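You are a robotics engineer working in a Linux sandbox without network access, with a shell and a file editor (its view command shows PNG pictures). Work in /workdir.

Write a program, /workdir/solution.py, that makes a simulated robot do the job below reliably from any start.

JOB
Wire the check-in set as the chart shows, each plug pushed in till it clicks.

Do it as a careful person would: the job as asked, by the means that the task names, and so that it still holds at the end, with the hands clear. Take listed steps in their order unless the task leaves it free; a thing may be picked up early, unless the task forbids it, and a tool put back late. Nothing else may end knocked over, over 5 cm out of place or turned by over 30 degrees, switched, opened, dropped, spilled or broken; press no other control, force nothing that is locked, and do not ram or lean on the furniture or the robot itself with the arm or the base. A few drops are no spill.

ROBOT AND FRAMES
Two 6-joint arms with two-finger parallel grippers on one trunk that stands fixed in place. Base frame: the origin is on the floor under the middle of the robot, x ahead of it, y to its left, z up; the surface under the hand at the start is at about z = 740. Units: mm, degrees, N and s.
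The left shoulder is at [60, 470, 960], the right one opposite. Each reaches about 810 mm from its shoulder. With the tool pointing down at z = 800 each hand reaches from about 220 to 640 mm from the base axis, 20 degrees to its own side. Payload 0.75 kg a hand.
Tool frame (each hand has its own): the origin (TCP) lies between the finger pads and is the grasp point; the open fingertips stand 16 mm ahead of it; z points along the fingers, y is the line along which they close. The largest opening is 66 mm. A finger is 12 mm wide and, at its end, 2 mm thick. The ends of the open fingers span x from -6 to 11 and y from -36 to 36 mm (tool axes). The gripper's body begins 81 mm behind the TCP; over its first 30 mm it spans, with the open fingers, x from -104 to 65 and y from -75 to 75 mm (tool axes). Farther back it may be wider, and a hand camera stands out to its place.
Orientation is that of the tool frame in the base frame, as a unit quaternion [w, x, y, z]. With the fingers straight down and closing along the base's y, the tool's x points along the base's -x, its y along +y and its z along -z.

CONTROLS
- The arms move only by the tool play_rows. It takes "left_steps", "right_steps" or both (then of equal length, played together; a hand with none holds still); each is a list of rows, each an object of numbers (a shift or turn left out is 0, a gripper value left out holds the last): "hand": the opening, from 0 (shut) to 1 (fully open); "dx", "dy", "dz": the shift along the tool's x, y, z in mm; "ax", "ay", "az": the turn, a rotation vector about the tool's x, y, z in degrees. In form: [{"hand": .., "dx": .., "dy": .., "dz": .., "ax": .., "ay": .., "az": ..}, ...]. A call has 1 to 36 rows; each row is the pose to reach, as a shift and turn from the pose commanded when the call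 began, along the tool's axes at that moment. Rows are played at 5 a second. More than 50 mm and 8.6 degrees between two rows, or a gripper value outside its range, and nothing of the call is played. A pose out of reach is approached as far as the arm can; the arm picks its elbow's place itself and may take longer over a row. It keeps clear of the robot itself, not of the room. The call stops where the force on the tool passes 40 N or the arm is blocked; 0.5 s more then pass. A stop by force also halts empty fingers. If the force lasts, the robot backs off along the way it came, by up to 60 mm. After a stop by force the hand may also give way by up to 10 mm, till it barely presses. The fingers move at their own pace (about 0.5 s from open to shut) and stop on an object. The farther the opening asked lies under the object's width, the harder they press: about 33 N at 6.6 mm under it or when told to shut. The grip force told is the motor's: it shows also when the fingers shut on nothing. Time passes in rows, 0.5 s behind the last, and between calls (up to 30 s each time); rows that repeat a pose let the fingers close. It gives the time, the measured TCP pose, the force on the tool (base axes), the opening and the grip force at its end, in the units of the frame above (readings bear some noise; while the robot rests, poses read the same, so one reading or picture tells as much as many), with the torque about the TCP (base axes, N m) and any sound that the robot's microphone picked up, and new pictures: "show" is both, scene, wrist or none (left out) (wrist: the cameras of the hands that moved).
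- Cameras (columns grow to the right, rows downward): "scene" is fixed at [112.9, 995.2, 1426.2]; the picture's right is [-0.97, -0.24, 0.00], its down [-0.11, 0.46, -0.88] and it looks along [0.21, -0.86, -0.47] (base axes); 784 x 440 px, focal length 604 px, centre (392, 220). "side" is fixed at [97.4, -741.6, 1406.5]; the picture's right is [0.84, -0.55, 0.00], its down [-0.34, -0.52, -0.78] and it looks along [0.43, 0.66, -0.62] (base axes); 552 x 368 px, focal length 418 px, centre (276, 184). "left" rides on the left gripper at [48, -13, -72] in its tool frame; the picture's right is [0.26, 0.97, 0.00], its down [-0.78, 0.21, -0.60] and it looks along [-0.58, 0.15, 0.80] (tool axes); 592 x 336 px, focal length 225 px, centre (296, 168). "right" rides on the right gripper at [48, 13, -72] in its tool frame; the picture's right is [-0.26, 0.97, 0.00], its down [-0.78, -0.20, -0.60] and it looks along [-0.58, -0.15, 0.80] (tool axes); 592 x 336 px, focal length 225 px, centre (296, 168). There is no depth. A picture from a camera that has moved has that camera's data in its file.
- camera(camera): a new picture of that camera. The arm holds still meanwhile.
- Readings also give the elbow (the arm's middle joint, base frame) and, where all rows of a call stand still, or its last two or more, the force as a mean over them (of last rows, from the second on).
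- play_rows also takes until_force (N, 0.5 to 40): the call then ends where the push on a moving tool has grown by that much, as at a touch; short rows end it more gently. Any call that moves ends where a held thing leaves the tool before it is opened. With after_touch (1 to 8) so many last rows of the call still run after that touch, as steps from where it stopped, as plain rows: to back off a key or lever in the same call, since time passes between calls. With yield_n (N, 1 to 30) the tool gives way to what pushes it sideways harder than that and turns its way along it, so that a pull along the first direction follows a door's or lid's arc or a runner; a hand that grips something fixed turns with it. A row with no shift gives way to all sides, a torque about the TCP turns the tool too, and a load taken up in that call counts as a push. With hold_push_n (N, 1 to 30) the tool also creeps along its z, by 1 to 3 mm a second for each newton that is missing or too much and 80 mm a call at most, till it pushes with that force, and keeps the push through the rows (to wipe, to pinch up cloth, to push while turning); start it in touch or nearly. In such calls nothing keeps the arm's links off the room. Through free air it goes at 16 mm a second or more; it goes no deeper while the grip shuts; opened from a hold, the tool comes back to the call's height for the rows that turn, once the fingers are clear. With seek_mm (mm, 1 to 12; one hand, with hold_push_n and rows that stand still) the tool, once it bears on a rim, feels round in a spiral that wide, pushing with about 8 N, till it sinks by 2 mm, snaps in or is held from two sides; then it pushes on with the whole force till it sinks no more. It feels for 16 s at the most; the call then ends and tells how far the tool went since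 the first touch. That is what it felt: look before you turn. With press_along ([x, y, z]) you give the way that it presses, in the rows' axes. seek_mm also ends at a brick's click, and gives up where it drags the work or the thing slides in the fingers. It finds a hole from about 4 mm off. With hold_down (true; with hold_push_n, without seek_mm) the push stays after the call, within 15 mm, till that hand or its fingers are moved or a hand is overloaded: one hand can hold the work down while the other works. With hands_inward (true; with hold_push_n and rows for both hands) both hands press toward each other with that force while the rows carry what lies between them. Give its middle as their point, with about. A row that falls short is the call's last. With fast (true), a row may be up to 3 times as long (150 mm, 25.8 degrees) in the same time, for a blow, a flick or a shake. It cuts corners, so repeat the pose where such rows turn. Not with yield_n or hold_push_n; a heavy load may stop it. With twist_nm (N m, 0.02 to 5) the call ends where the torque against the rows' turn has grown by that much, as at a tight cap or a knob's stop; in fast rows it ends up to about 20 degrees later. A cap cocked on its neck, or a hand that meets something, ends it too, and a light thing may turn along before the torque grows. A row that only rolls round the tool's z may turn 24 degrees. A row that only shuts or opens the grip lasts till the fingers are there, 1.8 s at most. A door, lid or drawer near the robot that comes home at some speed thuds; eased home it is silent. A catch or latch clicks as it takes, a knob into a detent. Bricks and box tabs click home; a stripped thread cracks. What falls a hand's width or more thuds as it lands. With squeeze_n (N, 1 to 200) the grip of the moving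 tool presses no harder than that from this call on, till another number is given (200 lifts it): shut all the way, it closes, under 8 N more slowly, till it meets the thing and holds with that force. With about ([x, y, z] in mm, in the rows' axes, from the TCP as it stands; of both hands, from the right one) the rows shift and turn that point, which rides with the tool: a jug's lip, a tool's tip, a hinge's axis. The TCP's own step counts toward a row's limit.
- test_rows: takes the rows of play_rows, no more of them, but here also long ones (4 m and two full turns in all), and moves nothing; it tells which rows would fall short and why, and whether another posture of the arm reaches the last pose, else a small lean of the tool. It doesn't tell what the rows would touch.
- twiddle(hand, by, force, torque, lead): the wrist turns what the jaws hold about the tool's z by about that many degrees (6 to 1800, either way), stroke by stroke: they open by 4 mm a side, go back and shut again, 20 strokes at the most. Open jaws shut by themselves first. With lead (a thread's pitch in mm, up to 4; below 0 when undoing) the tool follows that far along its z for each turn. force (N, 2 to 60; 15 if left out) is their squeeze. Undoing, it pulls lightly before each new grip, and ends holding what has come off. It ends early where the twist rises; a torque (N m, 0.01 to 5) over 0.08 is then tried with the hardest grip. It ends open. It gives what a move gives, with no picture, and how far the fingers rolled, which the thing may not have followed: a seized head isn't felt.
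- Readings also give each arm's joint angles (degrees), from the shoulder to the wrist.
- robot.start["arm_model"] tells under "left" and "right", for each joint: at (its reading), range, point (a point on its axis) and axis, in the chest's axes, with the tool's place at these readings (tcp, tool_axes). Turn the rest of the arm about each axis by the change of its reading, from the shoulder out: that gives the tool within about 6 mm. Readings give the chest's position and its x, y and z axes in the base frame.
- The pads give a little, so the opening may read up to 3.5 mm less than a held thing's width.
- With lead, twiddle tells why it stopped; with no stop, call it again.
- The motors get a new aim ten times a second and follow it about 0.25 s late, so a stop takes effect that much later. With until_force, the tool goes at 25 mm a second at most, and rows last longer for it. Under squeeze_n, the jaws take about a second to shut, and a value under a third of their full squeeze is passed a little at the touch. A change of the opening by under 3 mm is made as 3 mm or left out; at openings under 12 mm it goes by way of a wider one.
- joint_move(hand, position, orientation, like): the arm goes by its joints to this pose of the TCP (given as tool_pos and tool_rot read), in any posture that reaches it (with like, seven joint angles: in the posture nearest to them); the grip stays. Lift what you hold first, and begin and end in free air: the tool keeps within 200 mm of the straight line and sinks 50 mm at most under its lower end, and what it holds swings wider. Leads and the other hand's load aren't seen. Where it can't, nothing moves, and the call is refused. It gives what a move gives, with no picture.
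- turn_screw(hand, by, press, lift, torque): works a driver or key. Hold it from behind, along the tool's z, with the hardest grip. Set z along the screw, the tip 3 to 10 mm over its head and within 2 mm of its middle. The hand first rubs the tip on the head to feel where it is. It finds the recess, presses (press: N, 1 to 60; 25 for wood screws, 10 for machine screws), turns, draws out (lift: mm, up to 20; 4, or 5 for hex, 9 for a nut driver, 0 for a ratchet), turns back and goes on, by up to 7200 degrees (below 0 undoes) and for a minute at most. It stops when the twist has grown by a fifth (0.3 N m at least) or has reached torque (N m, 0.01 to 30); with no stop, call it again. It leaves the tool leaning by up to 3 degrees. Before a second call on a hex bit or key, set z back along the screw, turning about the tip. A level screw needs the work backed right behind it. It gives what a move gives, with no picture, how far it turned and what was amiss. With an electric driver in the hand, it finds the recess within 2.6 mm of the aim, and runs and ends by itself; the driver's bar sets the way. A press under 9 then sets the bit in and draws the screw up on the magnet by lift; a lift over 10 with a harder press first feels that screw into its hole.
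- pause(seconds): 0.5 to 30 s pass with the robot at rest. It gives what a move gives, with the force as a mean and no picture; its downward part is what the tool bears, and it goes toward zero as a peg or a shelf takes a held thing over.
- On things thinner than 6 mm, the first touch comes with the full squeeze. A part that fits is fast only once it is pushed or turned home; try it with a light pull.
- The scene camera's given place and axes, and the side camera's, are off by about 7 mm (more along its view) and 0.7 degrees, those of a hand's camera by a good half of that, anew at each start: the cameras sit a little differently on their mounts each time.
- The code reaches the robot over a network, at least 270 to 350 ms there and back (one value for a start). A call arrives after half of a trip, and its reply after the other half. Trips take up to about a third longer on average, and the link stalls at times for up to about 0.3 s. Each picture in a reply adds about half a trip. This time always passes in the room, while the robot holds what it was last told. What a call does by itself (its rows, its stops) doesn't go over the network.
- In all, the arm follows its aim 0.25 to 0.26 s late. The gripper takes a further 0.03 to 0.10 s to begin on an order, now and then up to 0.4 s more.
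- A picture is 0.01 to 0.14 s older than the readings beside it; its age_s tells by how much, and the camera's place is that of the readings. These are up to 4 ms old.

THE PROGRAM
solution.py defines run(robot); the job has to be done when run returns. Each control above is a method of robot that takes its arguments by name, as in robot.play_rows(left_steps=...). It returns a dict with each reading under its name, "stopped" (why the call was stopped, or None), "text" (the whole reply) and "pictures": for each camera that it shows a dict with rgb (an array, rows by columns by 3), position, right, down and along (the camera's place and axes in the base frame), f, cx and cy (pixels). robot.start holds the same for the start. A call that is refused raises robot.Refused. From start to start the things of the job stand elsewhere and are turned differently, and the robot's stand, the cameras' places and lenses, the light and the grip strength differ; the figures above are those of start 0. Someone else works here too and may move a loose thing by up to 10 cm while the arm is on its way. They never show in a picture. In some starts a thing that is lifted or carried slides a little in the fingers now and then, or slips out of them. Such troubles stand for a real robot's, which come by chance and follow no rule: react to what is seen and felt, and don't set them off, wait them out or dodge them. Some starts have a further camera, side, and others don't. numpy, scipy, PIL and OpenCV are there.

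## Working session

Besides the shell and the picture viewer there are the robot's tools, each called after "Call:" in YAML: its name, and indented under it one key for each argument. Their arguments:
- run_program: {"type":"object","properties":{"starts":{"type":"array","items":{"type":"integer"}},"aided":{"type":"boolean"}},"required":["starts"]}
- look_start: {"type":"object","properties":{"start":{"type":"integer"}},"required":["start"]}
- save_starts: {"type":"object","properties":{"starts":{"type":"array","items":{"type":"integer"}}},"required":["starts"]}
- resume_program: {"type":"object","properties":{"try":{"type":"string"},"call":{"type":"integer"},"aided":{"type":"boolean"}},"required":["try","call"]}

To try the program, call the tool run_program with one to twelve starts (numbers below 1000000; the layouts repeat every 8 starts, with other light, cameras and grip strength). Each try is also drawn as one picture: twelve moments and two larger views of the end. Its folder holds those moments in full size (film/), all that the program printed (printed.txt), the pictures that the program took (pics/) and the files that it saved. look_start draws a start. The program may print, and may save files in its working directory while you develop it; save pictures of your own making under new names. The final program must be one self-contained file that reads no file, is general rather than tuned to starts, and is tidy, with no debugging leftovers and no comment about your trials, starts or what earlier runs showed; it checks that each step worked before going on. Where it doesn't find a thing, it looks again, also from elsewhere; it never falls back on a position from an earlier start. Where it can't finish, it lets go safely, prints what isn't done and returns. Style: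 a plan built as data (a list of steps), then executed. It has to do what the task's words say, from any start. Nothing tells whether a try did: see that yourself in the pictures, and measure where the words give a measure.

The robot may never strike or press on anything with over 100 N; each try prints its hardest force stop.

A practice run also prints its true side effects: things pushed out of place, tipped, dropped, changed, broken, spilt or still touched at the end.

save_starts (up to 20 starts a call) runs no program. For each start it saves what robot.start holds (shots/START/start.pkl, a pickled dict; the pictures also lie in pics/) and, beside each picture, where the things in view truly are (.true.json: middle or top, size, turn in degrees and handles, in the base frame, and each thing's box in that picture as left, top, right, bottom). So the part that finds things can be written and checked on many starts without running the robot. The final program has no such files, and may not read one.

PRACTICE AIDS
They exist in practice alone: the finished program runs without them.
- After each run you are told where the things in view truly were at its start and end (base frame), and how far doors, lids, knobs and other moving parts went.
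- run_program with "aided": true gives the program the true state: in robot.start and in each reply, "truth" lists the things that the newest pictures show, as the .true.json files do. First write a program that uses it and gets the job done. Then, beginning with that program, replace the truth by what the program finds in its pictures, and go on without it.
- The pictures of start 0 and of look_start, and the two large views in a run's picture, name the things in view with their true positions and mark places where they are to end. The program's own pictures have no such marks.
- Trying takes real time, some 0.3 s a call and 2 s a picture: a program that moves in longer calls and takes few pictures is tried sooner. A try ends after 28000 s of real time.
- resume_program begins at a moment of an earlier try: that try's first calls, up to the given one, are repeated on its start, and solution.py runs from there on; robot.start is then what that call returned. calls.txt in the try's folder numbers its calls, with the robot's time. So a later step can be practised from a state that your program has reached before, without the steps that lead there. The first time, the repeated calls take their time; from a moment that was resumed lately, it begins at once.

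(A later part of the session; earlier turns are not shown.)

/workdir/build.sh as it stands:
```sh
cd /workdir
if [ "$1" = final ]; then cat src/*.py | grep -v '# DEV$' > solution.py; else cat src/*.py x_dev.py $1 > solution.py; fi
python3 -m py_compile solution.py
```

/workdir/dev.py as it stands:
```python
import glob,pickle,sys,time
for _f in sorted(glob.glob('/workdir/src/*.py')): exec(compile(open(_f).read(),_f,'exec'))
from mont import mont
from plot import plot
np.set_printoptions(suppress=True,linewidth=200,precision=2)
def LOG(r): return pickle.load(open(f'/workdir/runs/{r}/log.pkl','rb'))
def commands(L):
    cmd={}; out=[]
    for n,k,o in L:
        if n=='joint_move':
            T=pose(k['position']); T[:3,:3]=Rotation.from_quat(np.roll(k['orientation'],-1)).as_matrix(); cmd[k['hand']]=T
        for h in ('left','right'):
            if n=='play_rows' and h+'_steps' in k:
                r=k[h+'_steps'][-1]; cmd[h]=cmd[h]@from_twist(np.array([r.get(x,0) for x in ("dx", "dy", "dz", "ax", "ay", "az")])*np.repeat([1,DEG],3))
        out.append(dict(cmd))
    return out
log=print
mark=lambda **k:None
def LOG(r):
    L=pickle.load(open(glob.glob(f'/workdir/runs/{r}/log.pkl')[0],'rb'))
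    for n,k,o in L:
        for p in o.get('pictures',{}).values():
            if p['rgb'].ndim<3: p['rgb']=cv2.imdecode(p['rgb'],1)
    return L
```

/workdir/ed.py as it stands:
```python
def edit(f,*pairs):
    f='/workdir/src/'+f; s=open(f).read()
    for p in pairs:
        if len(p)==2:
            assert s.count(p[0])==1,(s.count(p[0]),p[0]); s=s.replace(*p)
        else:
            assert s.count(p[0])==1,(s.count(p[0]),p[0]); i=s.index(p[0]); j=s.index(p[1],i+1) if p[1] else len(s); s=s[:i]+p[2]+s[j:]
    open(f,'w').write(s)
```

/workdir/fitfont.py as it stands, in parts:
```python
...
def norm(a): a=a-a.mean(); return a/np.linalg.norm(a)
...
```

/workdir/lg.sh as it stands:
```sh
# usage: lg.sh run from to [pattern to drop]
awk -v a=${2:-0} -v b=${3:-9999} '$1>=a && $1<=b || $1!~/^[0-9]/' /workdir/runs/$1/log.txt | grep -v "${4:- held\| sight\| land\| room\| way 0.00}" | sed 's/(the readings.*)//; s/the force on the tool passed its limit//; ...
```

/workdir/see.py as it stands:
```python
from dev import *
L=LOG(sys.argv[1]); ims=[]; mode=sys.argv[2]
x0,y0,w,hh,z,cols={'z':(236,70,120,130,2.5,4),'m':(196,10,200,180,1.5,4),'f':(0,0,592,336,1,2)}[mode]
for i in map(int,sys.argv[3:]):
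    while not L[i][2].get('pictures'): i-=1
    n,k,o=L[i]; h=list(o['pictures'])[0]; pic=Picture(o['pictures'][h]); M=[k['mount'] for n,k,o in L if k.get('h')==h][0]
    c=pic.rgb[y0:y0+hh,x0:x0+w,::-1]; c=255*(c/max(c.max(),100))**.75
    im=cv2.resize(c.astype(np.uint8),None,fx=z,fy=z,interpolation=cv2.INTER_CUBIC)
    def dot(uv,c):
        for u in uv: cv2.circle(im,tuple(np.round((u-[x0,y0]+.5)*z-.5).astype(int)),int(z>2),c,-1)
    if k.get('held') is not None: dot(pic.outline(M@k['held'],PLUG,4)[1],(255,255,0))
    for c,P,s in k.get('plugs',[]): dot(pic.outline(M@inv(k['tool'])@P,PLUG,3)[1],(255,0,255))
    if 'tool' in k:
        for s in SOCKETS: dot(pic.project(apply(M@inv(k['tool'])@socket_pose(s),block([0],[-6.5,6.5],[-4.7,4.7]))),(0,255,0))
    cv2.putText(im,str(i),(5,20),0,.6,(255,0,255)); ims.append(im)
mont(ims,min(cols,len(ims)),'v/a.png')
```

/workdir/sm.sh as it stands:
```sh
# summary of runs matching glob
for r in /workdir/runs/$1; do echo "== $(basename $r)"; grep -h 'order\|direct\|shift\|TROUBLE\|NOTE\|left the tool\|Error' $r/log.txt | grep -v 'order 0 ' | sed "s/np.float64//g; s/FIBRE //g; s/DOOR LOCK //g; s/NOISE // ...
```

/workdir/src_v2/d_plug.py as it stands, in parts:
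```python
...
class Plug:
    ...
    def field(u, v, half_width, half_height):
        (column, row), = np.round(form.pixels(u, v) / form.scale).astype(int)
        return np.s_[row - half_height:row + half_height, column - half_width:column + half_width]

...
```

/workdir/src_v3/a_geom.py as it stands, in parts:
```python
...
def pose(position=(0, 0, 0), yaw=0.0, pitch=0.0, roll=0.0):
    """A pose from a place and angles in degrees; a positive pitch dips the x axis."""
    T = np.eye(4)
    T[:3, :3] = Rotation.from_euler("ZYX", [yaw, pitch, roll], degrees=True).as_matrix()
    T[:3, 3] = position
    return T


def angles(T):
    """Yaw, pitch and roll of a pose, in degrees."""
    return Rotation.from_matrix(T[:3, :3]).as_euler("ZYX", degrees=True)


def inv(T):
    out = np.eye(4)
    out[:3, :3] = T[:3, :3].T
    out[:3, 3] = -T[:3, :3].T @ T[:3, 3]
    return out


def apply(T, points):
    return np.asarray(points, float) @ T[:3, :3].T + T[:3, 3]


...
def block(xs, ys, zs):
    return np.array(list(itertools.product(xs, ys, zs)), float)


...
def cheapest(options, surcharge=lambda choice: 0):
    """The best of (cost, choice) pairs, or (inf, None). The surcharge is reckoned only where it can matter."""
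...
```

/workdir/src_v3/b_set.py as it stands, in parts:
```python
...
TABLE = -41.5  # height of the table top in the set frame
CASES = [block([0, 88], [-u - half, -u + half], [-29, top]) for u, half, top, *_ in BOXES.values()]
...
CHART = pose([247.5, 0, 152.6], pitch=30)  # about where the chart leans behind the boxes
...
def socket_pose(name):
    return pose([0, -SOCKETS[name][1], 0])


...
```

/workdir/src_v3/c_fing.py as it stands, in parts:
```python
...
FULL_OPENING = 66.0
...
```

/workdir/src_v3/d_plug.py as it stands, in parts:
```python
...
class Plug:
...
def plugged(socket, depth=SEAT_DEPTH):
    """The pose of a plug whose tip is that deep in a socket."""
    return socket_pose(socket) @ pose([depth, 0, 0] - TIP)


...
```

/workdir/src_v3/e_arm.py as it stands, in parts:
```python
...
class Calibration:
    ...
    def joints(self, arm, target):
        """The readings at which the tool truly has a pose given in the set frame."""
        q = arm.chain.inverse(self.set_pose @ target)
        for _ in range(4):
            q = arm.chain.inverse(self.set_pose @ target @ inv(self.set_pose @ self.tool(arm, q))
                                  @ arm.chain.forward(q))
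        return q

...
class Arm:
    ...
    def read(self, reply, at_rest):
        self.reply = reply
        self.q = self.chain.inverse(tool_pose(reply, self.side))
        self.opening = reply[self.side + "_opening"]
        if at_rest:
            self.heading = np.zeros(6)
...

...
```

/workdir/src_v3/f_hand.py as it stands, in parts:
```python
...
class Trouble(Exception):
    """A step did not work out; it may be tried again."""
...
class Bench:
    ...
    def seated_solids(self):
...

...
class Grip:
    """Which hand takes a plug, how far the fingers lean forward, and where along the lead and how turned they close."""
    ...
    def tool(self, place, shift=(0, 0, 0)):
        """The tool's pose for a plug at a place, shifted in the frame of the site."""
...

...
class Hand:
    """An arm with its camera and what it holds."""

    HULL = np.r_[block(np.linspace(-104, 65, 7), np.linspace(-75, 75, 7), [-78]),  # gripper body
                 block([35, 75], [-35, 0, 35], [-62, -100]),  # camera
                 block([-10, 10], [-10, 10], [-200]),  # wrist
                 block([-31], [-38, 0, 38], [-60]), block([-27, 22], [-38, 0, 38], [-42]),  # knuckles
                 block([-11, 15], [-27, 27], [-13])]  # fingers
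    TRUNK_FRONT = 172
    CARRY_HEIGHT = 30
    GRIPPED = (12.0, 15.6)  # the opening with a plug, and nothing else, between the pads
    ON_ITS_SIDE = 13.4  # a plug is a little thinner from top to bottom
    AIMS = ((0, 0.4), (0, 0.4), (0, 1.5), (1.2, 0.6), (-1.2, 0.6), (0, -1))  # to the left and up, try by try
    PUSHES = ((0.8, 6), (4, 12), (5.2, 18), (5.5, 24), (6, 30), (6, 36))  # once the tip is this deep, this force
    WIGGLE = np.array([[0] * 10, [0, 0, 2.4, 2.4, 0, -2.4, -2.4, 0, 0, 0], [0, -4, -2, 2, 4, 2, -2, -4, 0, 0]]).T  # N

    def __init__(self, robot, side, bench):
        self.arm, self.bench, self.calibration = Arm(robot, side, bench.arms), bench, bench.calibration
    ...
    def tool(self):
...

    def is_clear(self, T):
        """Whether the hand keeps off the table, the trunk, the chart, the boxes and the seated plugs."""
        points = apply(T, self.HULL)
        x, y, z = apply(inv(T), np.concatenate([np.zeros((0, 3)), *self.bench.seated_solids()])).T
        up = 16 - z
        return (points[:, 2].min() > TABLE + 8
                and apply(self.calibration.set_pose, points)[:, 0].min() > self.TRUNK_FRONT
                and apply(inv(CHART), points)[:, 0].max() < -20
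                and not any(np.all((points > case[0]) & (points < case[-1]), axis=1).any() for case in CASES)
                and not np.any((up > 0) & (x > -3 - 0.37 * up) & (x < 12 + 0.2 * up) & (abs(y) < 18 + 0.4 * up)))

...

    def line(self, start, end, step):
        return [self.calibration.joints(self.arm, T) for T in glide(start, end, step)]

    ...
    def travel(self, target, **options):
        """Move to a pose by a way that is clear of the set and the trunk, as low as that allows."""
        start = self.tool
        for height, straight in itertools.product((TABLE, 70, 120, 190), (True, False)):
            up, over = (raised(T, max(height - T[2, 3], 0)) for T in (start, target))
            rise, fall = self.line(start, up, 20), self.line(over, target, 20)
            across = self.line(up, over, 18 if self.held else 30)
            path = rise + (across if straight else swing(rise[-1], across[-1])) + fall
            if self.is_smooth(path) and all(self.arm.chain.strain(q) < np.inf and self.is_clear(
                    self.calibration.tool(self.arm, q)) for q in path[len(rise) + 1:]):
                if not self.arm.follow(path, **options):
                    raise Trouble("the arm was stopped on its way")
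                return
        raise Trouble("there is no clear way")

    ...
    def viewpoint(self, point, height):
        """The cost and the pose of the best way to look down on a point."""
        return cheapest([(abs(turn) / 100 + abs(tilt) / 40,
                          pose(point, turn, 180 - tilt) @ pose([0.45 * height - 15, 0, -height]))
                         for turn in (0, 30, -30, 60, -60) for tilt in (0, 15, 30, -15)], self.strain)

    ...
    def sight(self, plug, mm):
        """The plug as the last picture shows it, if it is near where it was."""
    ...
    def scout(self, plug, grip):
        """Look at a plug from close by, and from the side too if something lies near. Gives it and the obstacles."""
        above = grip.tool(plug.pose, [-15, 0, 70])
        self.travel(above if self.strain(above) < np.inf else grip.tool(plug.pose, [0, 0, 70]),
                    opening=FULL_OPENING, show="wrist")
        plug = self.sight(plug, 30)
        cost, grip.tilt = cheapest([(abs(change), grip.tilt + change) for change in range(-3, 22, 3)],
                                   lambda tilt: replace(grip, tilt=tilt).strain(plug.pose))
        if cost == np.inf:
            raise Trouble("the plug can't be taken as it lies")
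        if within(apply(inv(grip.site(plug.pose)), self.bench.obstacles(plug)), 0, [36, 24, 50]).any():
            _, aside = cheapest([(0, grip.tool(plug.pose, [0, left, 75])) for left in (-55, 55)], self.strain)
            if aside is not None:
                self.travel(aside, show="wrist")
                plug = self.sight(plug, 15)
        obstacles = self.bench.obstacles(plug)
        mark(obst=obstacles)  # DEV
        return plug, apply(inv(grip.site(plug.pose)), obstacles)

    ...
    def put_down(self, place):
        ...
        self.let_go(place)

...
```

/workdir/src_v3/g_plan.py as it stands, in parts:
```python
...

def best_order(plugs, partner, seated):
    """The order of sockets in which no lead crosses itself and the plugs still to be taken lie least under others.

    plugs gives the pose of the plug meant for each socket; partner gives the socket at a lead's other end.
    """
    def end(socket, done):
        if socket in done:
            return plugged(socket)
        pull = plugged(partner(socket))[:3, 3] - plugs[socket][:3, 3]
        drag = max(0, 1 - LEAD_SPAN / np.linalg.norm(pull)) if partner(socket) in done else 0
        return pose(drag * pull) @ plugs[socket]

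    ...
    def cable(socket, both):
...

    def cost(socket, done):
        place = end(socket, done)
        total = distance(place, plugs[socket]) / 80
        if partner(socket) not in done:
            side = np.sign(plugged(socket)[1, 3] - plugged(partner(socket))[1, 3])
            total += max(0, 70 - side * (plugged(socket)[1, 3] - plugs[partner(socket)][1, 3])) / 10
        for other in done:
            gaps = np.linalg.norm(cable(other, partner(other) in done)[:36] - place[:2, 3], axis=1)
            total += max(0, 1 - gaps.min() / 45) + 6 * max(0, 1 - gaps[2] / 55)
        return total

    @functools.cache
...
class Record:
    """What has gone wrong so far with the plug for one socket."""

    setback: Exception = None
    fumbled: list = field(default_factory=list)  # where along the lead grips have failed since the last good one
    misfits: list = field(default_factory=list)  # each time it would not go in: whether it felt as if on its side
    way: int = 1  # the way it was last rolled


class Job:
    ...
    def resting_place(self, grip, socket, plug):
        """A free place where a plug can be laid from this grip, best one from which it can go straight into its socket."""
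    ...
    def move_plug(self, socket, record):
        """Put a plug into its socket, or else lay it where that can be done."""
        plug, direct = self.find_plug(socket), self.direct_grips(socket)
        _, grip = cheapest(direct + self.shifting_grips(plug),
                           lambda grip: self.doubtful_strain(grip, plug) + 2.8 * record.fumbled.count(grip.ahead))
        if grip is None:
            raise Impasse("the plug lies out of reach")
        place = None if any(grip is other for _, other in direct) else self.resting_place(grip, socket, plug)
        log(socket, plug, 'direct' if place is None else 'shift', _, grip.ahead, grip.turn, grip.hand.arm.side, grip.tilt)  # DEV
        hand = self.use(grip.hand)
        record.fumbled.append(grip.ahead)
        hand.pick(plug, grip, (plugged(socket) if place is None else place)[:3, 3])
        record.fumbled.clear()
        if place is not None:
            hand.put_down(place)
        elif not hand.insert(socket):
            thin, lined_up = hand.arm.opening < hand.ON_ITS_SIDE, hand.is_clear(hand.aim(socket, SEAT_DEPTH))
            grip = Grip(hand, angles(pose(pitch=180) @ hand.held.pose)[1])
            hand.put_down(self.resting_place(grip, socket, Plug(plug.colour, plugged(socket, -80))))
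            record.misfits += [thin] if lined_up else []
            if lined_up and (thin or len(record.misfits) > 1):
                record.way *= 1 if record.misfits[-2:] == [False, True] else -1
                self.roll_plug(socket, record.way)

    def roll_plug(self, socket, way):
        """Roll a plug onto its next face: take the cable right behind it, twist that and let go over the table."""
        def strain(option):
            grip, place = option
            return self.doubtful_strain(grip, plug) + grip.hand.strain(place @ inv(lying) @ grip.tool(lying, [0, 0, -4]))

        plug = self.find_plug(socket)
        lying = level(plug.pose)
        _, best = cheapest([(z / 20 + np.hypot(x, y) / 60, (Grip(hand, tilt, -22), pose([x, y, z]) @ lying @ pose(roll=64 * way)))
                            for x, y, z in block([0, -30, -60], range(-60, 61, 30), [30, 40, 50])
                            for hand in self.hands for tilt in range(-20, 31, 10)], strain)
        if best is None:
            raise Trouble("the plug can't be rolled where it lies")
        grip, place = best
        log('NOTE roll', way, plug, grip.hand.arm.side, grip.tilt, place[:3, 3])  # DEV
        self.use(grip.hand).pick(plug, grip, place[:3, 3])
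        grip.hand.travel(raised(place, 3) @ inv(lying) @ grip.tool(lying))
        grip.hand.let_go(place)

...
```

View /workdir/v/a.png

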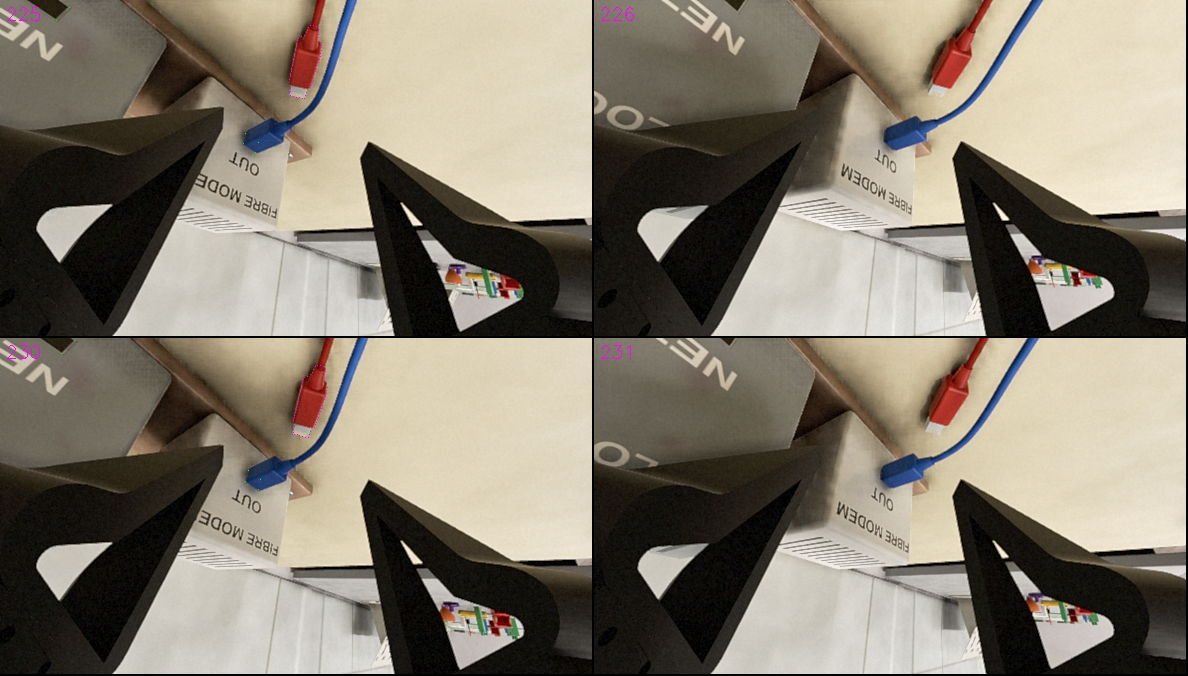

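```bash
cd /workdir && cat > e1.py <<'E'
from ed import edit
edit('f_hand.py',
('''                 block([-10, 10], [-10, 10], [-200]),  # wrist
                 block([-31], [-38, 0, 38], [-60]), block([-27, 22], [-38, 0, 38], [-42]),  # knuckles
                 block([-11, 15], [-27, 27], [-13])]  # fingers
''','''                 block([-10, 10], [-10, 10], [-200]),  # wrist
                 block([-31], [0], [-60]), block([-27, 22], [0], [-42])]  # between the knuckles
    FINGER = np.r_[[[-31, 27, -60]], np.linspace([-27, 27, -42], [1, 4, 16], 5), np.linspace([22, 27, -42], [9, 4, 16], 5)]
    NARROW, WIDE = 22, FULL_OPENING + 16  # the room to leave between the pads for gripping and for looking
'''),
('''    def is_clear(self, T):''','''    def line(self''','''    def is_clear(self, T, width=NARROW):
        """Whether the hand keeps off the table, the trunk, the chart, the boxes and the seated plugs."""
        finger = self.FINGER + [0, width / 2, 0]
        hull = np.r_[self.HULL, finger, finger * [1, -1, 1]]
        points = apply(T, hull)
        x, y, z = apply(inv(T), np.concatenate([np.zeros((0, 3)), *self.bench.seated_solids()])).T
        up = 16 - z
        return (points[hull[:, 2] < 0, 2].min() > TABLE + 8
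                and apply(self.calibration.set_pose, points)[:, 0].min() > self.TRUNK_FRONT
                and apply(inv(CHART), points)[:, 0].max() < -20
                and not any(np.all((points > case[0]) & (points < case[-1]), axis=1).any() for case in CASES)
                and not np.any((up > 0) & (x > -3 - 0.37 * up) & (x < 12 + 0.2 * up)
                               & (abs(y) < width / 2 + 7 + 0.4 * up)))

    def strain(self, T, width=NARROW):
        return self.arm.chain.strain(self.calibration.joints(self.arm, T)) if self.is_clear(T, width) else np.inf

    def open_strain(self, T):
        """The strain of a pose for looking: with open fingers, and with some room toward the boxes and below."""
        return self.strain(T, self.WIDE) if self.is_clear(pose([6, 0, -6]) @ T, self.WIDE) else np.inf

'''),
('''        start = self.tool
        for height, straight''','''        start, width = self.tool, max(self.NARROW, self.arm.opening, options.get("opening", 0))
        for height, straight'''),
('''self.calibration.tool(self.arm, q)) for q in path[len(rise) + 1:]):''','''self.calibration.tool(self.arm, q), width) for q in path[len(rise) + 1:]):'''),
('''for tilt in (0, 15, 30, -15)], self.strain)''','''for tilt in (0, 15, 30, -15)], self.open_strain)'''),
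('''        above = grip.tool(plug.pose, [-15, 0, 70])''','''        plug = self.sight(plug, 30)''','''        _, above = cheapest([(np.linalg.norm(shift) / 5, grip.tool(plug.pose, shift + [-15, 0, 70]))
                             for shift in block([0, 15, -15], [0, -20, 20], [0, 20, 45])], self.open_strain)
        if above is None:
            raise Trouble("the hand can't get over the plug")
        self.travel(above, opening=FULL_OPENING, show="wrist")
'''),
('''for left in (-55, 55)], self.strain)''','''for left in (-55, 55)], self.open_strain)'''),
)
edit('g_plan.py',
('''def best_order(plugs, partner, seated):
    """The order of sockets in which no lead crosses itself and the plugs still to be taken lie least under others.
''','''def parts(path, one, other):
    """Whether a path passes between two poses, seen from above."""
    way = other[:2, 3] - one[:2, 3]
    along, aside = ((path - one[:2, 3]) @ np.array([way, [-way[1], way[0]]]).T).T
    return np.sum(np.diff(aside > 0) & (along[1:] > 0) & (along[1:] < way @ way)) % 2 == 1


def best_order(plugs, partner, seated):
    """The order of sockets in which no lead crosses itself or hooks round another, and no loose plug gets buried.
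'''),
('''        return total
''','''        after = done | {socket}
        laid = np.r_[[plugged(socket, 80)[:2, 3]], cable(socket, partner(socket) in done)]
        for other in set(plugs) - after - {partner(socket)}:
            total += HOOK * all(parts(laid, end(other, after), there) for there in (end(partner(other), after), plugged(other)))
        return total
'''),
('''    misfits: list = field(default_factory=list)  # each time it would not go in: whether it felt as if on its side
''',''),
('''            thin, lined_up = hand.arm''','''    def roll_plug''','''            on_its_side = hand.arm.opening < hand.ON_ITS_SIDE
            grip = Grip(hand, angles(pose(pitch=180) @ hand.held.pose)[1])
            hand.put_down(self.resting_place(grip, socket, Plug(plug.colour, plugged(socket, -80))))
            if on_its_side:
                record.way *= -1
                self.roll_plug(socket, record.way)

'''))
E
python3 e1.py
cat > q2.py <<'E'
from dev import *
import re
log=lambda *a:R.append(a[1]); R=[]
W={'FIBRE MODEM':'blue','B':'blue','DOOR LOCK HUB':'red','C':'red','NOISE METER':'yellow','A':'yellow','CARD WRITER':'green','D':'green'}
partner=lambda s:[o for o in W if W[o]==W[s] and o!=s][0]
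for r in sorted(glob.glob('runs/016*/log.txt')+glob.glob('runs/022*/log.txt')):
    ls=open(r).read().split('\n'); l=[x for x in ls if len(re.findall(r'[a-z]+\[',x))>=7][0]
    P=[(c,pose(np.array(p.split(),float),float(a.split()[0]))) for c,p,a in re.findall(r'([a-z]+)\[([^\]]*)\]\[([^\]]*)\]',l)]
    ends={s:max([T for c,T in P if c==W[s]],key=lambda T:np.sign(socket_pose(s)[1,3]-socket_pose(partner(s))[1,3])*apply(T,[-40,0,0])[1]) for s in W}
    out=[]; t=time.time()
    for HOOK in (0,1,2,4):
        o=best_order(ends,partner,frozenset()); out.append(''.join({'FIBRE MODEM':'b','DOOR LOCK HUB':'c','NOISE METER':'a','CARD WRITER':'d'}.get(s,s) for s in o)+' %.1f'%R[-1])
    print(r[9:16],len(P),out,sum('TROUBLE' in x for x in ls),ls[-3].split()[0],'%.1f'%(time.time()-t))
E
python3 q2.py
```

```text
Traceback (most recent call last):
  File "/workdir/q2.py", line 12, in <module>
    o=best_order(ends,partner,frozenset()); out.append(''.join({'FIBRE MODEM':'b','DOOR LOCK HUB':'c','NOISE METER':'a','CARD WRITER':'d'}.get(s,s) for s in o)+' %.1f'%R[-1])
  File "/workdir/src/g_plan.py", line 49, in best_order
    log('order', *finish(seated))  # DEV
                  ~~~~~~^^^^^^^^
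  File "/workdir/src/g_plan.py", line 45, in finish
    ways = [(cost(socket, done) + finish(done | {socket})[0], [socket, *finish(done | {socket})[1]])
             ~~~~^^^^^^^^^^^^^^
  File "/workdir/src/g_plan.py", line 40, in cost
    total += HOOK * all(parts(laid, end(other, after), there) for there in (end(partner(other), after), plugged(other)))
             ^^^^
NameError: name 'HOOK' is not defined
```

```bash
cd /workdir && sed -i 's/^log=lambda \*a:R.append(a\[1\]); R=\[\]/import dev; dev.log=lambda *a:R.append(a[1]); R=[]/; s/for HOOK in/for dev.HOOK in/' q2.py && python3 q2.py
```

```text
start16 8 ['BCDAdbca 2.8', 'BCDAdbca 2.8', 'BCDAdbca 2.8', 'BCDAdbca 2.8'] 2 234 2.2
start17 8 ['BACdDacb 2.4', 'BACdDacb 2.4', 'BACdDacb 2.4', 'BACdDacb 2.4'] 0 215 2.3
start18 8 ['BCdDAcba 3.2', 'BCdDAcba 3.2', 'BCdDAcba 3.2', 'BCdDAcba 3.2'] 1 251 2.2
start19 8 ['BACdDbca 2.4', 'BACdDbca 2.4', 'BACdDbca 2.4', 'BACdDbca 2.4'] 0 214 2.2
start20 8 ['bAadDBCc 3.5', 'dbAaDBCc 4.8', 'dbAaDBCc 4.8', 'dbAaDBCc 4.8'] 3 277 2.5
start21 8 ['bAadDBCc 4.3', 'bAadDBCc 5.3', 'bAadDBCc 6.3', 'bAadDBCc 8.3'] 0 240 2.6
start22 8 ['BAdaDCcb 0.8', 'BAdaDCcb 0.8', 'BAdaDCcb 0.8', 'BAdaDCcb 0.8'] 0 198 2.3
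start23 8 ['AbadDCBc 2.1', 'AadDBCcb 2.3', 'AadDBCcb 2.3', 'AadDBCcb 2.3'] 0 313 2.3
start24 8 ['BCDAdbca 2.8', 'BCDAdbca 2.8', 'BCDAdbca 2.8', 'BCDAdbca 2.8'] 0 253 2.3
start25 8 ['BACdDcba 2.4', 'BACdDcba 2.4', 'BACdDcba 2.4', 'BACdDcba 2.4'] 0 205 2.4
start26 8 ['BACdaDcb 3.2', 'BCdDAcba 3.2', 'BCdDAcba 3.2', 'BCdDAcba 3.2'] 0 211 2.3
start27 8 ['BACdDbca 2.4', 'BACdDbca 2.4', 'BACdDbca 2.4', 'BACdDbca 2.4'] 0 237 2.2
start28 8 ['bAadDBCc 3.5', 'dbAaDBCc 4.8', 'dbAaDBCc 4.8', 'dbAaDBCc 4.8'] 5 339 2.3
start29 8 ['bAadDBCc 4.4', 'bAadDBCc 5.4', 'bAadDBCc 6.4', 'bAadDBCc 8.4'] 2 269 2.3
start30 8 ['BAdaDCcb 0.8', 'BAdaDCcb 0.8', 'BAdaDCcb 0.8', 'BAdaDCcb 0.8'] 0 216 2.2
start31 8 ['AbadDCBc 2.1', 'AadDBCcb 2.3', 'AadDBCcb 2.3', 'AadDBCcb 2.3'] 0 258 2.2
```

```bash
cd /workdir && python3 - <<'E'
from ed import edit
edit('g_plan.py',('''            total += HOOK * all(parts(laid, end(other, after), there) for there in (end(partner(other), after), plugged(other)))
''','''            cut_off = [parts(laid, end(other, after), there) for there in (end(partner(other), after), plugged(other))]
            total += 3 * all(cut_off)
'''))
E
sh build.sh
```

```text
(no output)
```

Call:
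run_program:
  starts: [1004,1012,1020,1028,1007,1015,1005,1013]
  aided: true

```text
start 1004: the program ran to its end; ended at 748 s after 260 calls; force stops 0; side effects: none; picture: runs/023_start1004/film.png
truly, at the start (base frame, mm): blue lead middle [330.0, 158.0, 735.0]; blue plug middle [478.0, 177.0, 737.0], turned -98.0 degrees; blue plug middle [411.0, 48.0, 737.0], turned -118.0 degrees; red lead middle [281.0, 249.0, 734.0]; red plug middle [348.0, 347.0, 737.0], turned -51.0 degrees; red plug middle [369.0, 340.0, 737.0], turned -27.0 degrees; yellow lead middle [293.0, -164.0, 733.0]; yellow plug middle [410.0, -101.0, 737.0], turned -82.0 degrees; yellow plug middle [423.0, -191.0, 737.0], turned -82.0 degrees; green lead middle [349.0, 58.0, 733.0]; green plug middle [459.0, 141.0, 737.0], turned -73.0 degrees; green plug middle [478.0, 44.0, 737.0], turned -74.0 degrees
truly, at the end (base frame, mm): blue lead middle [454.0, 190.0, 761.0]; blue plug middle [503.0, 362.0, 772.0], turned -82.0 degrees; blue plug middle [530.0, 96.0, 771.0], turned -84.0 degrees; red lead middle [422.0, 152.0, 756.0]; red plug middle [515.0, 248.0, 772.0], turned -84.0 degrees; red plug middle [535.0, 52.0, 772.0], turned -85.0 degrees; yellow lead middle [429.0, 9.0, 751.0]; yellow plug middle [526.0, 140.0, 772.0], turned -83.0 degrees; yellow plug middle [551.0, -100.0, 772.0], turned -85.0 degrees; green lead middle [441.0, -107.0, 752.0]; green plug middle [539.0, 8.0, 772.0], turned -84.0 degrees; green plug middle [562.0, -214.0, 772.0], turned -86.0 degrees
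152 TROUBLE the fingers don't hold the plug alone
All eight plugs have clicked in as the chart shows.

start 1012: the program ran to its end; ended at 1662 s after 563 calls; force stops 4, the hardest at 64 N; side effects: none; picture: runs/023_start1012/film.png
truly, at the start (base frame, mm): blue lead middle [330.0, 158.0, 748.0]; blue plug middle [478.0, 177.0, 750.0], turned -98.0 degrees; blue plug middle [411.0, 48.0, 750.0], turned -118.0 degrees; red lead middle [281.0, 249.0, 747.0]; red plug middle [348.0, 347.0, 750.0], turned -51.0 degrees; red plug middle [369.0, 340.0, 750.0], turned -27.0 degrees; yellow lead middle [293.0, -164.0, 746.0]; yellow plug middle [410.0, -101.0, 750.0], turned -82.0 degrees; yellow plug middle [423.0, -191.0, 750.0], turned -82.0 degrees; green lead middle [349.0, 58.0, 746.0]; green plug middle [459.0, 141.0, 750.0], turned -73.0 degrees; green plug middle [478.0, 44.0, 750.0], turned -74.0 degrees
truly, at the end (base frame, mm): blue lead middle [476.0, 188.0, 787.0]; blue plug middle [503.0, 362.0, 785.0], turned -81.0 degrees; blue plug middle [530.0, 96.0, 786.0], turned -83.0 degrees; red lead middle [423.0, 149.0, 767.0]; red plug middle [515.0, 248.0, 785.0], turned -83.0 degrees; red plug middle [535.0, 52.0, 786.0], turned -84.0 degrees; yellow lead middle [434.0, -2.0, 763.0]; yellow plug middle [526.0, 139.0, 785.0], turned -83.0 degrees; yellow plug middle [550.0, -99.0, 785.0], turned -87.0 degrees; green lead middle [500.0, -45.0, 779.0]; green plug middle [538.0, 10.0, 785.0], turned -88.0 degrees; green plug middle [562.0, -213.0, 785.0], turned -87.0 degrees
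89 TROUBLE the fingers don't hold the plug alone
166 TROUBLE the plug sits badly in the fingers
183 TROUBLE the plug sits badly in the fingers
252 TROUBLE the arm can't go that way
261 TROUBLE the arm can't go that way
272 STOP stopped in row 7 (left hand): the force on the tool passed its limit at 64 N (the readings
All eight plugs have clicked in as the chart shows.

start 1020: the program ran to its end; ended at 1373 s after 426 calls; force stops 0; side effects: none; picture: runs/023_start1020/film.png
truly, at the start (base frame, mm): blue lead middle [330.0, 158.0, 751.0]; blue plug middle [478.0, 177.0, 753.0], turned -98.0 degrees; blue plug middle [411.0, 48.0, 753.0], turned -118.0 degrees; red lead middle [281.0, 249.0, 750.0]; red plug middle [348.0, 347.0, 753.0], turned -51.0 degrees; red plug middle [369.0, 340.0, 753.0], turned -27.0 degrees; yellow lead middle [293.0, -164.0, 749.0]; yellow plug middle [410.0, -101.0, 753.0], turned -82.0 degrees; yellow plug middle [423.0, -191.0, 753.0], turned -82.0 degrees; green lead middle [349.0, 58.0, 749.0]; green plug middle [459.0, 141.0, 753.0], turned -73.0 degrees; green plug middle [478.0, 44.0, 753.0], turned -74.0 degrees
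truly, at the end (base frame, mm): blue lead middle [419.0, 190.0, 764.0]; blue plug middle [503.0, 362.0, 788.0], turned -83.0 degrees; blue plug middle [473.0, -3.0, 762.0], turned -149.0 degrees; red lead middle [409.0, 140.0, 767.0]; red plug middle [514.0, 248.0, 788.0], turned -84.0 degrees; red plug middle [535.0, 52.0, 788.0], turned -85.0 degrees; yellow lead middle [436.0, -4.0, 766.0]; yellow plug middle [526.0, 140.0, 787.0], turned -83.0 degrees; yellow plug middle [551.0, -100.0, 787.0], turned -85.0 degrees; green lead middle [442.0, -100.0, 764.0]; green plug middle [539.0, 9.0, 787.0], turned -87.0 degrees; green plug middle [562.0, -214.0, 788.0], turned -85.0 degrees
153 TROUBLE the plug sits badly in the fingers
169 TROUBLE the plug is not where it was
205 TROUBLE the plug is not where it was
215 TROUBLE the plug is not where it was
225 TROUBLE the plug is not where it was
235 TROUBLE the plug is not where it was
Not done: the blue plug for B (the plug is not where it was).

start 1028: the program ran to its end; ended at 1896 s after 679 calls; force stops 0; side effects: none; picture: runs/023_start1028/film.png
truly, at the start (base frame, mm): blue lead middle [330.0, 158.0, 735.0]; blue plug middle [478.0, 177.0, 737.0], turned -98.0 degrees; blue plug middle [411.0, 48.0, 738.0], turned -118.0 degrees; red lead middle [281.0, 249.0, 734.0]; red plug middle [348.0, 347.0, 737.0], turned -51.0 degrees; red plug middle [369.0, 340.0, 737.0], turned -27.0 degrees; yellow lead middle [293.0, -164.0, 733.0]; yellow plug middle [410.0, -101.0, 737.0], turned -82.0 degrees; yellow plug middle [423.0, -191.0, 737.0], turned -82.0 degrees; green lead middle [349.0, 58.0, 733.0]; green plug middle [459.0, 141.0, 737.0], turned -73.0 degrees; green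 plug middle [478.0, 44.0, 737.0], turned -74.0 degrees
truly, at the end (base frame, mm): blue lead middle [450.0, 179.0, 752.0]; blue plug middle [503.0, 362.0, 772.0], turned -81.0 degrees; blue plug middle [432.0, 124.0, 744.0], turned 103.0 degrees; red lead middle [409.0, 147.0, 750.0]; red plug middle [515.0, 248.0, 772.0], turned -83.0 degrees; red plug middle [535.0, 53.0, 772.0], turned -86.0 degrees; yellow lead middle [434.0, 4.0, 747.0]; yellow plug middle [526.0, 139.0, 772.0], turned -82.0 degrees; yellow plug middle [550.0, -99.0, 772.0], turned -87.0 degrees; green lead middle [491.0, -42.0, 758.0]; green plug middle [539.0, 9.0, 772.0], turned -87.0 degrees; green plug middle [562.0, -213.0, 772.0], turned -87.0 degrees
202 TROUBLE the plug is not where it was
212 TROUBLE the plug is not where it was
222 TROUBLE the plug is not where it was
232 TROUBLE the plug is not where it was
242 TROUBLE the plug is not where it was
252 TROUBLE the plug is not where it was
Not done: the blue plug for B (the fingers don't hold the plug alone).

start 1007: the program ran to its end; ended at 867 s after 305 calls; force stops 1, the hardest at 40 N; side effects: none; picture: runs/023_start1007/film.png
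truly, at the start (base frame, mm): blue lead middle [281.0, 70.0, 742.0]; blue plug middle [411.0, 29.0, 745.0], turned -127.0 degrees; blue plug middle [348.0, -43.0, 745.0], turned -127.0 degrees; red lead middle [343.0, 215.0, 741.0]; red plug middle [475.0, 211.0, 745.0], turned -112.0 degrees; red plug middle [442.0, 127.0, 745.0], turned -111.0 degrees; yellow lead middle [268.0, -287.0, 741.0]; yellow plug middle [396.0, -252.0, 745.0], turned -95.0 degrees; yellow plug middle [388.0, -342.0, 745.0], turned -95.0 degrees; green lead middle [335.0, -56.0, 741.0]; green plug middle [468.0, -60.0, 745.0], turned -112.0 degrees; green plug middle [434.0, -144.0, 745.0], turned -112.0 degrees
truly, at the end (base frame, mm): blue lead middle [424.0, 102.0, 760.0]; blue plug middle [544.0, 227.0, 780.0], turned -96.0 degrees; blue plug middle [515.0, -40.0, 780.0], turned -97.0 degrees; red lead middle [406.0, 28.0, 759.0]; red plug middle [532.0, 112.0, 780.0], turned -96.0 degrees; red plug middle [512.0, -84.0, 780.0], turned -96.0 degrees; yellow lead middle [399.0, -105.0, 758.0]; yellow plug middle [521.0, 3.0, 780.0], turned -95.0 degrees; yellow plug middle [496.0, -236.0, 780.0], turned -96.0 degrees; green lead middle [383.0, -225.0, 758.0]; green plug middle [506.0, -128.0, 779.0], turned -95.0 degrees; green plug middle [484.0, -350.0, 780.0], turned -97.0 degrees
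41 STOP stopped in row 2 (right hand): the force on the tool passed its limit at 40 N (the reading
73 TROUBLE the arm can't go that way
182 STOP stopped in row 9 (right hand): the held thing left the tool; the commanded pose is now the
184 TROUBLE the fingers don't hold the plug alone
All eight plugs have clicked in as the chart shows.

start 1015: the program ran to its end; ended at 833 s after 264 calls; force stops 1, the hardest at 40 N; side effects: none; picture: runs/023_start1015/film.png
truly, at the start (base frame, mm): blue lead middle [281.0, 70.0, 753.0]; blue plug middle [411.0, 29.0, 756.0], turned -127.0 degrees; blue plug middle [348.0, -43.0, 756.0], turned -127.0 degrees; red lead middle [343.0, 215.0, 752.0]; red plug middle [475.0, 211.0, 756.0], turned -112.0 degrees; red plug middle [442.0, 127.0, 756.0], turned -112.0 degrees; yellow lead middle [268.0, -287.0, 752.0]; yellow plug middle [396.0, -252.0, 756.0], turned -95.0 degrees; yellow plug middle [388.0, -342.0, 756.0], turned -95.0 degrees; green lead middle [335.0, -56.0, 752.0]; green plug middle [468.0, -60.0, 756.0], turned -112.0 degrees; green plug middle [434.0, -144.0, 756.0], turned -112.0 degrees
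truly, at the end (base frame, mm): blue lead middle [424.0, 102.0, 772.0]; blue plug middle [543.0, 226.0, 791.0], turned -96.0 degrees; blue plug middle [516.0, -40.0, 791.0], turned -97.0 degrees; red lead middle [406.0, 28.0, 770.0]; red plug middle [532.0, 112.0, 791.0], turned -96.0 degrees; red plug middle [512.0, -84.0, 791.0], turned -96.0 degrees; yellow lead middle [398.0, -106.0, 770.0]; yellow plug middle [520.0, 3.0, 791.0], turned -94.0 degrees; green lead middle [383.0, -222.0, 769.0]; green plug middle [507.0, -128.0, 791.0], turned -96.0 degrees; green plug middle [484.0, -350.0, 791.0], turned -99.0 degrees
41 STOP stopped in row 1 (right hand): the force on the tool passed its limit at 40 N (the reading
All eight plugs have clicked in as the chart shows.

start 1005: the program ran to its end; ended at 615 s after 212 calls; force stops 0; side effects: none; picture: runs/023_start1005/film.png
truly, at the start (base frame, mm): blue lead middle [325.0, -22.0, 746.0]; blue plug middle [428.0, 61.0, 748.0], turned -71.0 degrees; blue plug middle [458.0, -24.0, 748.0], turned -72.0 degrees; red lead middle [308.0, 285.0, 744.0]; red plug middle [433.0, 329.0, 748.0], turned -90.0 degrees; red plug middle [432.0, 239.0, 748.0], turned -90.0 degrees; yellow lead middle [311.0, -257.0, 744.0]; yellow plug middle [392.0, -152.0, 748.0], turned -57.0 degrees; yellow plug middle [441.0, -227.0, 748.0], turned -57.0 degrees; green lead middle [352.0, 53.0, 744.0]; green plug middle [474.0, 105.0, 748.0], turned -87.0 degrees; green plug middle [479.0, 15.0, 748.0], turned -87.0 degrees; wiring chart middle [795.0, 95.0, 934.0], turned -84.0 degrees
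truly, at the end (base frame, mm): blue lead middle [397.0, 195.0, 765.0]; blue plug middle [483.0, 353.0, 783.0], turned -83.0 degrees; blue plug middle [512.0, 87.0, 783.0], turned -84.0 degrees; red lead middle [392.0, 148.0, 762.0]; red plug middle [496.0, 239.0, 783.0], turned -84.0 degrees; red plug middle [516.0, 43.0, 783.0], turned -86.0 degrees; yellow lead middle [411.0, -4.0, 762.0]; yellow plug middle [507.0, 130.0, 783.0], turned -83.0 degrees; yellow plug middle [533.0, -109.0, 783.0], turned -84.0 degrees; green lead middle [421.0, -116.0, 761.0]; green plug middle [521.0, -1.0, 783.0], turned -84.0 degrees; green plug middle [545.0, -224.0, 783.0], turned -84.0 degrees
All eight plugs have clicked in as the chart shows.

start 1013: the program ran to its end; ended at 629 s after 217 calls; force stops 0; side effects: none; picture: runs/023_start1013/film.png
truly, at the start (base frame, mm): blue lead middle [325.0, -22.0, 737.0]; blue plug middle [428.0, 61.0, 740.0], turned -71.0 degrees; blue plug middle [458.0, -24.0, 740.0], turned -72.0 degrees; red lead middle [308.0, 285.0, 736.0]; red plug middle [433.0, 329.0, 740.0], turned -90.0 degrees; red plug middle [432.0, 239.0, 740.0], turned -90.0 degrees; yellow lead middle [312.0, -257.0, 736.0]; yellow plug middle [392.0, -151.0, 740.0], turned -57.0 degrees; yellow plug middle [441.0, -227.0, 740.0], turned -57.0 degrees; green lead middle [352.0, 53.0, 736.0]; green plug middle [474.0, 105.0, 740.0], turned -87.0 degrees; green plug middle [479.0, 16.0, 740.0], turned -87.0 degrees
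truly, at the end (base frame, mm): blue lead middle [397.0, 195.0, 757.0]; blue plug middle [483.0, 353.0, 774.0], turned -82.0 degrees; blue plug middle [512.0, 87.0, 774.0], turned -83.0 degrees; red lead middle [393.0, 148.0, 754.0]; red plug middle [495.0, 239.0, 775.0], turned -84.0 degrees; red plug middle [517.0, 44.0, 775.0], turned -85.0 degrees; yellow lead middle [410.0, -4.0, 753.0]; yellow plug middle [507.0, 129.0, 774.0], turned -81.0 degrees; yellow plug middle [533.0, -109.0, 775.0], turned -85.0 degrees; green lead middle [421.0, -122.0, 753.0]; green plug middle [521.0, -1.0, 774.0], turned -84.0 degrees; green plug middle [546.0, -223.0, 775.0], turned -85.0 degrees
All eight plugs have clicked in as the chart shows.
```

```bash
cd /workdir && sh sm.sh '023_start10[01][24]' | head -70; sh sm.sh '023_start1020' | head -24;  sh lg.sh 023_start1020 196 216 ' held'; python3 see.py 023_start1020 f 23 50 140 160 197 201 203 205
```

```text
== 023_start1004
25 order 4 [WRITER MODEM A METER D B C HUB]
26 WRITER green[-71 -24][11 1 0] direct 1 0 0 right 37
46 MODEM blue[-57 108][-14 1 -1] d left 18
65 A yellow[-153 -162][1 0 -1] shift 3 0 0 right 15
81 A yellow[-168 -21][44 0 0] d left 27
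104 METER yellow[-143 -250][-67 0 3] d right 27
116 NOTE pivot
122 METER yellow[-99 -205][-42 0 6] d right 27
141 D green[-150 61][69 0 -2] d right 37
152 TROUBLE the fingers dont hold the plug alone
159 D green[-144 90][81 -1 -2] shift 5 -32 0 left 15
174 D green[-100 -28][12 3 0] d right 37
193 B blue[-112 35][-64 -7 10] d left 22
216 C red[-141 263][73 0 -1] d left 27
237 HUB red[-169 290][76 0 -2] d left 27
== 023_start1012
25 order 4 [WRITER MODEM A METER D B C HUB]
26 WRITER green[-71 -24][10 1 1] d right 37
45 MODEM blue[-57 108][-14 1 -2] d left 22
64 A yellow[-153 -161][1 1 -2] shift 3 0 0 right 15
80 A yellow[-168 -18][37 1 0] d left 27
89 TROUBLE the fingers dont hold the plug alone
96 A yellow[-133 0][43 1 1] direct 2 0 0 left 27
120 METER yellow[-144 -246][-71 0 1] d right 27
141 D green[-128 79][82 2 -2] shift 3 0 0 left 15
156 D green[-117 -6][57 4 -3] d right 37
166 TROUBLE the plug sits badly in the fingers
172 D green[-122 -6][57 2 -2] direct 3 0 0 right 37
183 TROUBLE the plug sits badly in the fingers
189 D green[-124 -4][57 2 -1] shift 4 -56 0 right 15
206 D green[-92 -14][55 3 -3] d right 37
250 B blue[-72 -41][142 2 -10] shift 3 0 180 left 25
252 TROUBLE the arm cant go that way
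254 B blue[-75 -40 -32][146 2 -23] shift 6 0 180 left 15
261 TROUBLE the arm cant go that way
265 B blue[-77 -39 -29][145 3 -25] shift 5 -32 155 left 35
273 TROUBLE the fingers cant get down to the plug
277 B blue[-75 -47][149 6 -7] shift 9 0 180 left 25
283 TROUBLE the plug is not where it was
287 B blue[-81 -40][142 0 -16] shift 8 -32 180 left 35
293 TROUBLE the plug is not where it was
297 B blue[-71 -58][168 3 -4] shift 12 0 180 left 25
304 TROUBLE the plug is not where it was
317 B blue[-64 -82][-176 2 8] shift 15 0 180 right 35
323 TROUBLE the plug is not where it was
328 B blue[-68 -85][179 1 13] shift 17 0 180 right 25
335 TROUBLE the plug is not where it was
339 C red[-34 188 -33][43 2 -1] d left 32
367 HUB red[-167 287][77 0 -4] d left 27
389 order 5 [B]
392 B blue[-73 -82][-179 0 11] shift 20 0 180 right 25
395 TROUBLE the plug is not where it was
398 B blue[-71 -76 -33][-172 2 2] shift 23 0 180 right 25
414 B blue[-183 -40][-98 -1 6] d left 27
425 TROUBLE the fingers dont hold the plug alone
431 B blue[-179 -38][-98 2 -2] direct 2 0 0 left 27
480 B blue[-119 41][-72 -5 9] d left 27
482 TROUBLE the plug is not where it was
484 B blue[-119 42][-69 1 11] direct 2 0 0 left 27
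493 TROUBLE the fingers dont hold the plug alone
499 B blue[-113 32][-73 -4 15] shift 4 -44 0 left 15
514 B blue[-113 31][-72 -3 14] d left 27
== 023_start1020
25 order 4 [WRITER MODEM A METER D B C HUB]
26 WRITER green[-71 -24][10 1 -1] d right 37
46 MODEM blue[-57 108][-15 2 0] d left 22
65 A yellow[-153 -161][1 1 -3] shift 3 0 0 right 15
80 A yellow[-168 -44][35 1 0] d left 27
94 NOTE pivot
100 A yellow[-76 30][35 5 1] d left 27
123 METER yellow[-144 -250][-67 0 1] d right 27
144 D green[-123 72][76 2 -3] shift 3 0 0 left 15
153 TROUBLE the plug sits badly in the fingers
162 D green[-124 70][77 2 -1] shift 5 -32 0 left 15
169 TROUBLE the plug is not where it was
173 D green[-131 47][75 2 -2] direct 3 0 0 right 37
199 B blue[-68 -46][150 6 -7] shift 3 0 180 left 25
205 TROUBLE the plug is not where it was
209 B blue[-76 -58][171 3 -15] shift 6 0 180 left 25
215 TROUBLE the plug is not where it was
219 B blue[-76 -59][169 3 -13] shift 9 0 180 left 25
225 TROUBLE the plug is not where it was
229 B blue[-76 -59][169 3 -14] shift 12 0 180 left 25
235 TROUBLE the plug is not where it was
239 B blue[-65 -76][-141 3 20] shift 15 0 180 right 25
242 TROUBLE the arm cant go that way
199 rest 2.10 [-130. 220. -34.5] 10.00
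199 B blue[-68.8 -46.3 -34.4][150 6 -7] shift 3.98 0 180 left 25
200 sight blue[-70.6 -50.2 -33.8][140 15 16] 1.80
201 sight blue[-71.3 -48.2 -31.7][141 25 -11] 1.84
201 way 2.05 [0. 0. 0.] 1532
201 room ((0.39), -5, 5, 0.7)
205 TROUBLE the plug is not where it was
208 seat B []
209 rest 1.67 [-190. 100. -34.5] -10.00
209 B blue[-76.5 -58.1 -34.6][171 3 -15] shift 6.78 0 180 left 25
210 sight blue[-77.6 -60.5 -33.1][164 6 -2] 1.81
211 sight hidden
211 way 1.94 [-40. 10. 0.] 1133
211 room ((0.8533333333333333), -8, 3, 0.7)
215 TROUBLE the plug is not where it was
cpu 202
```

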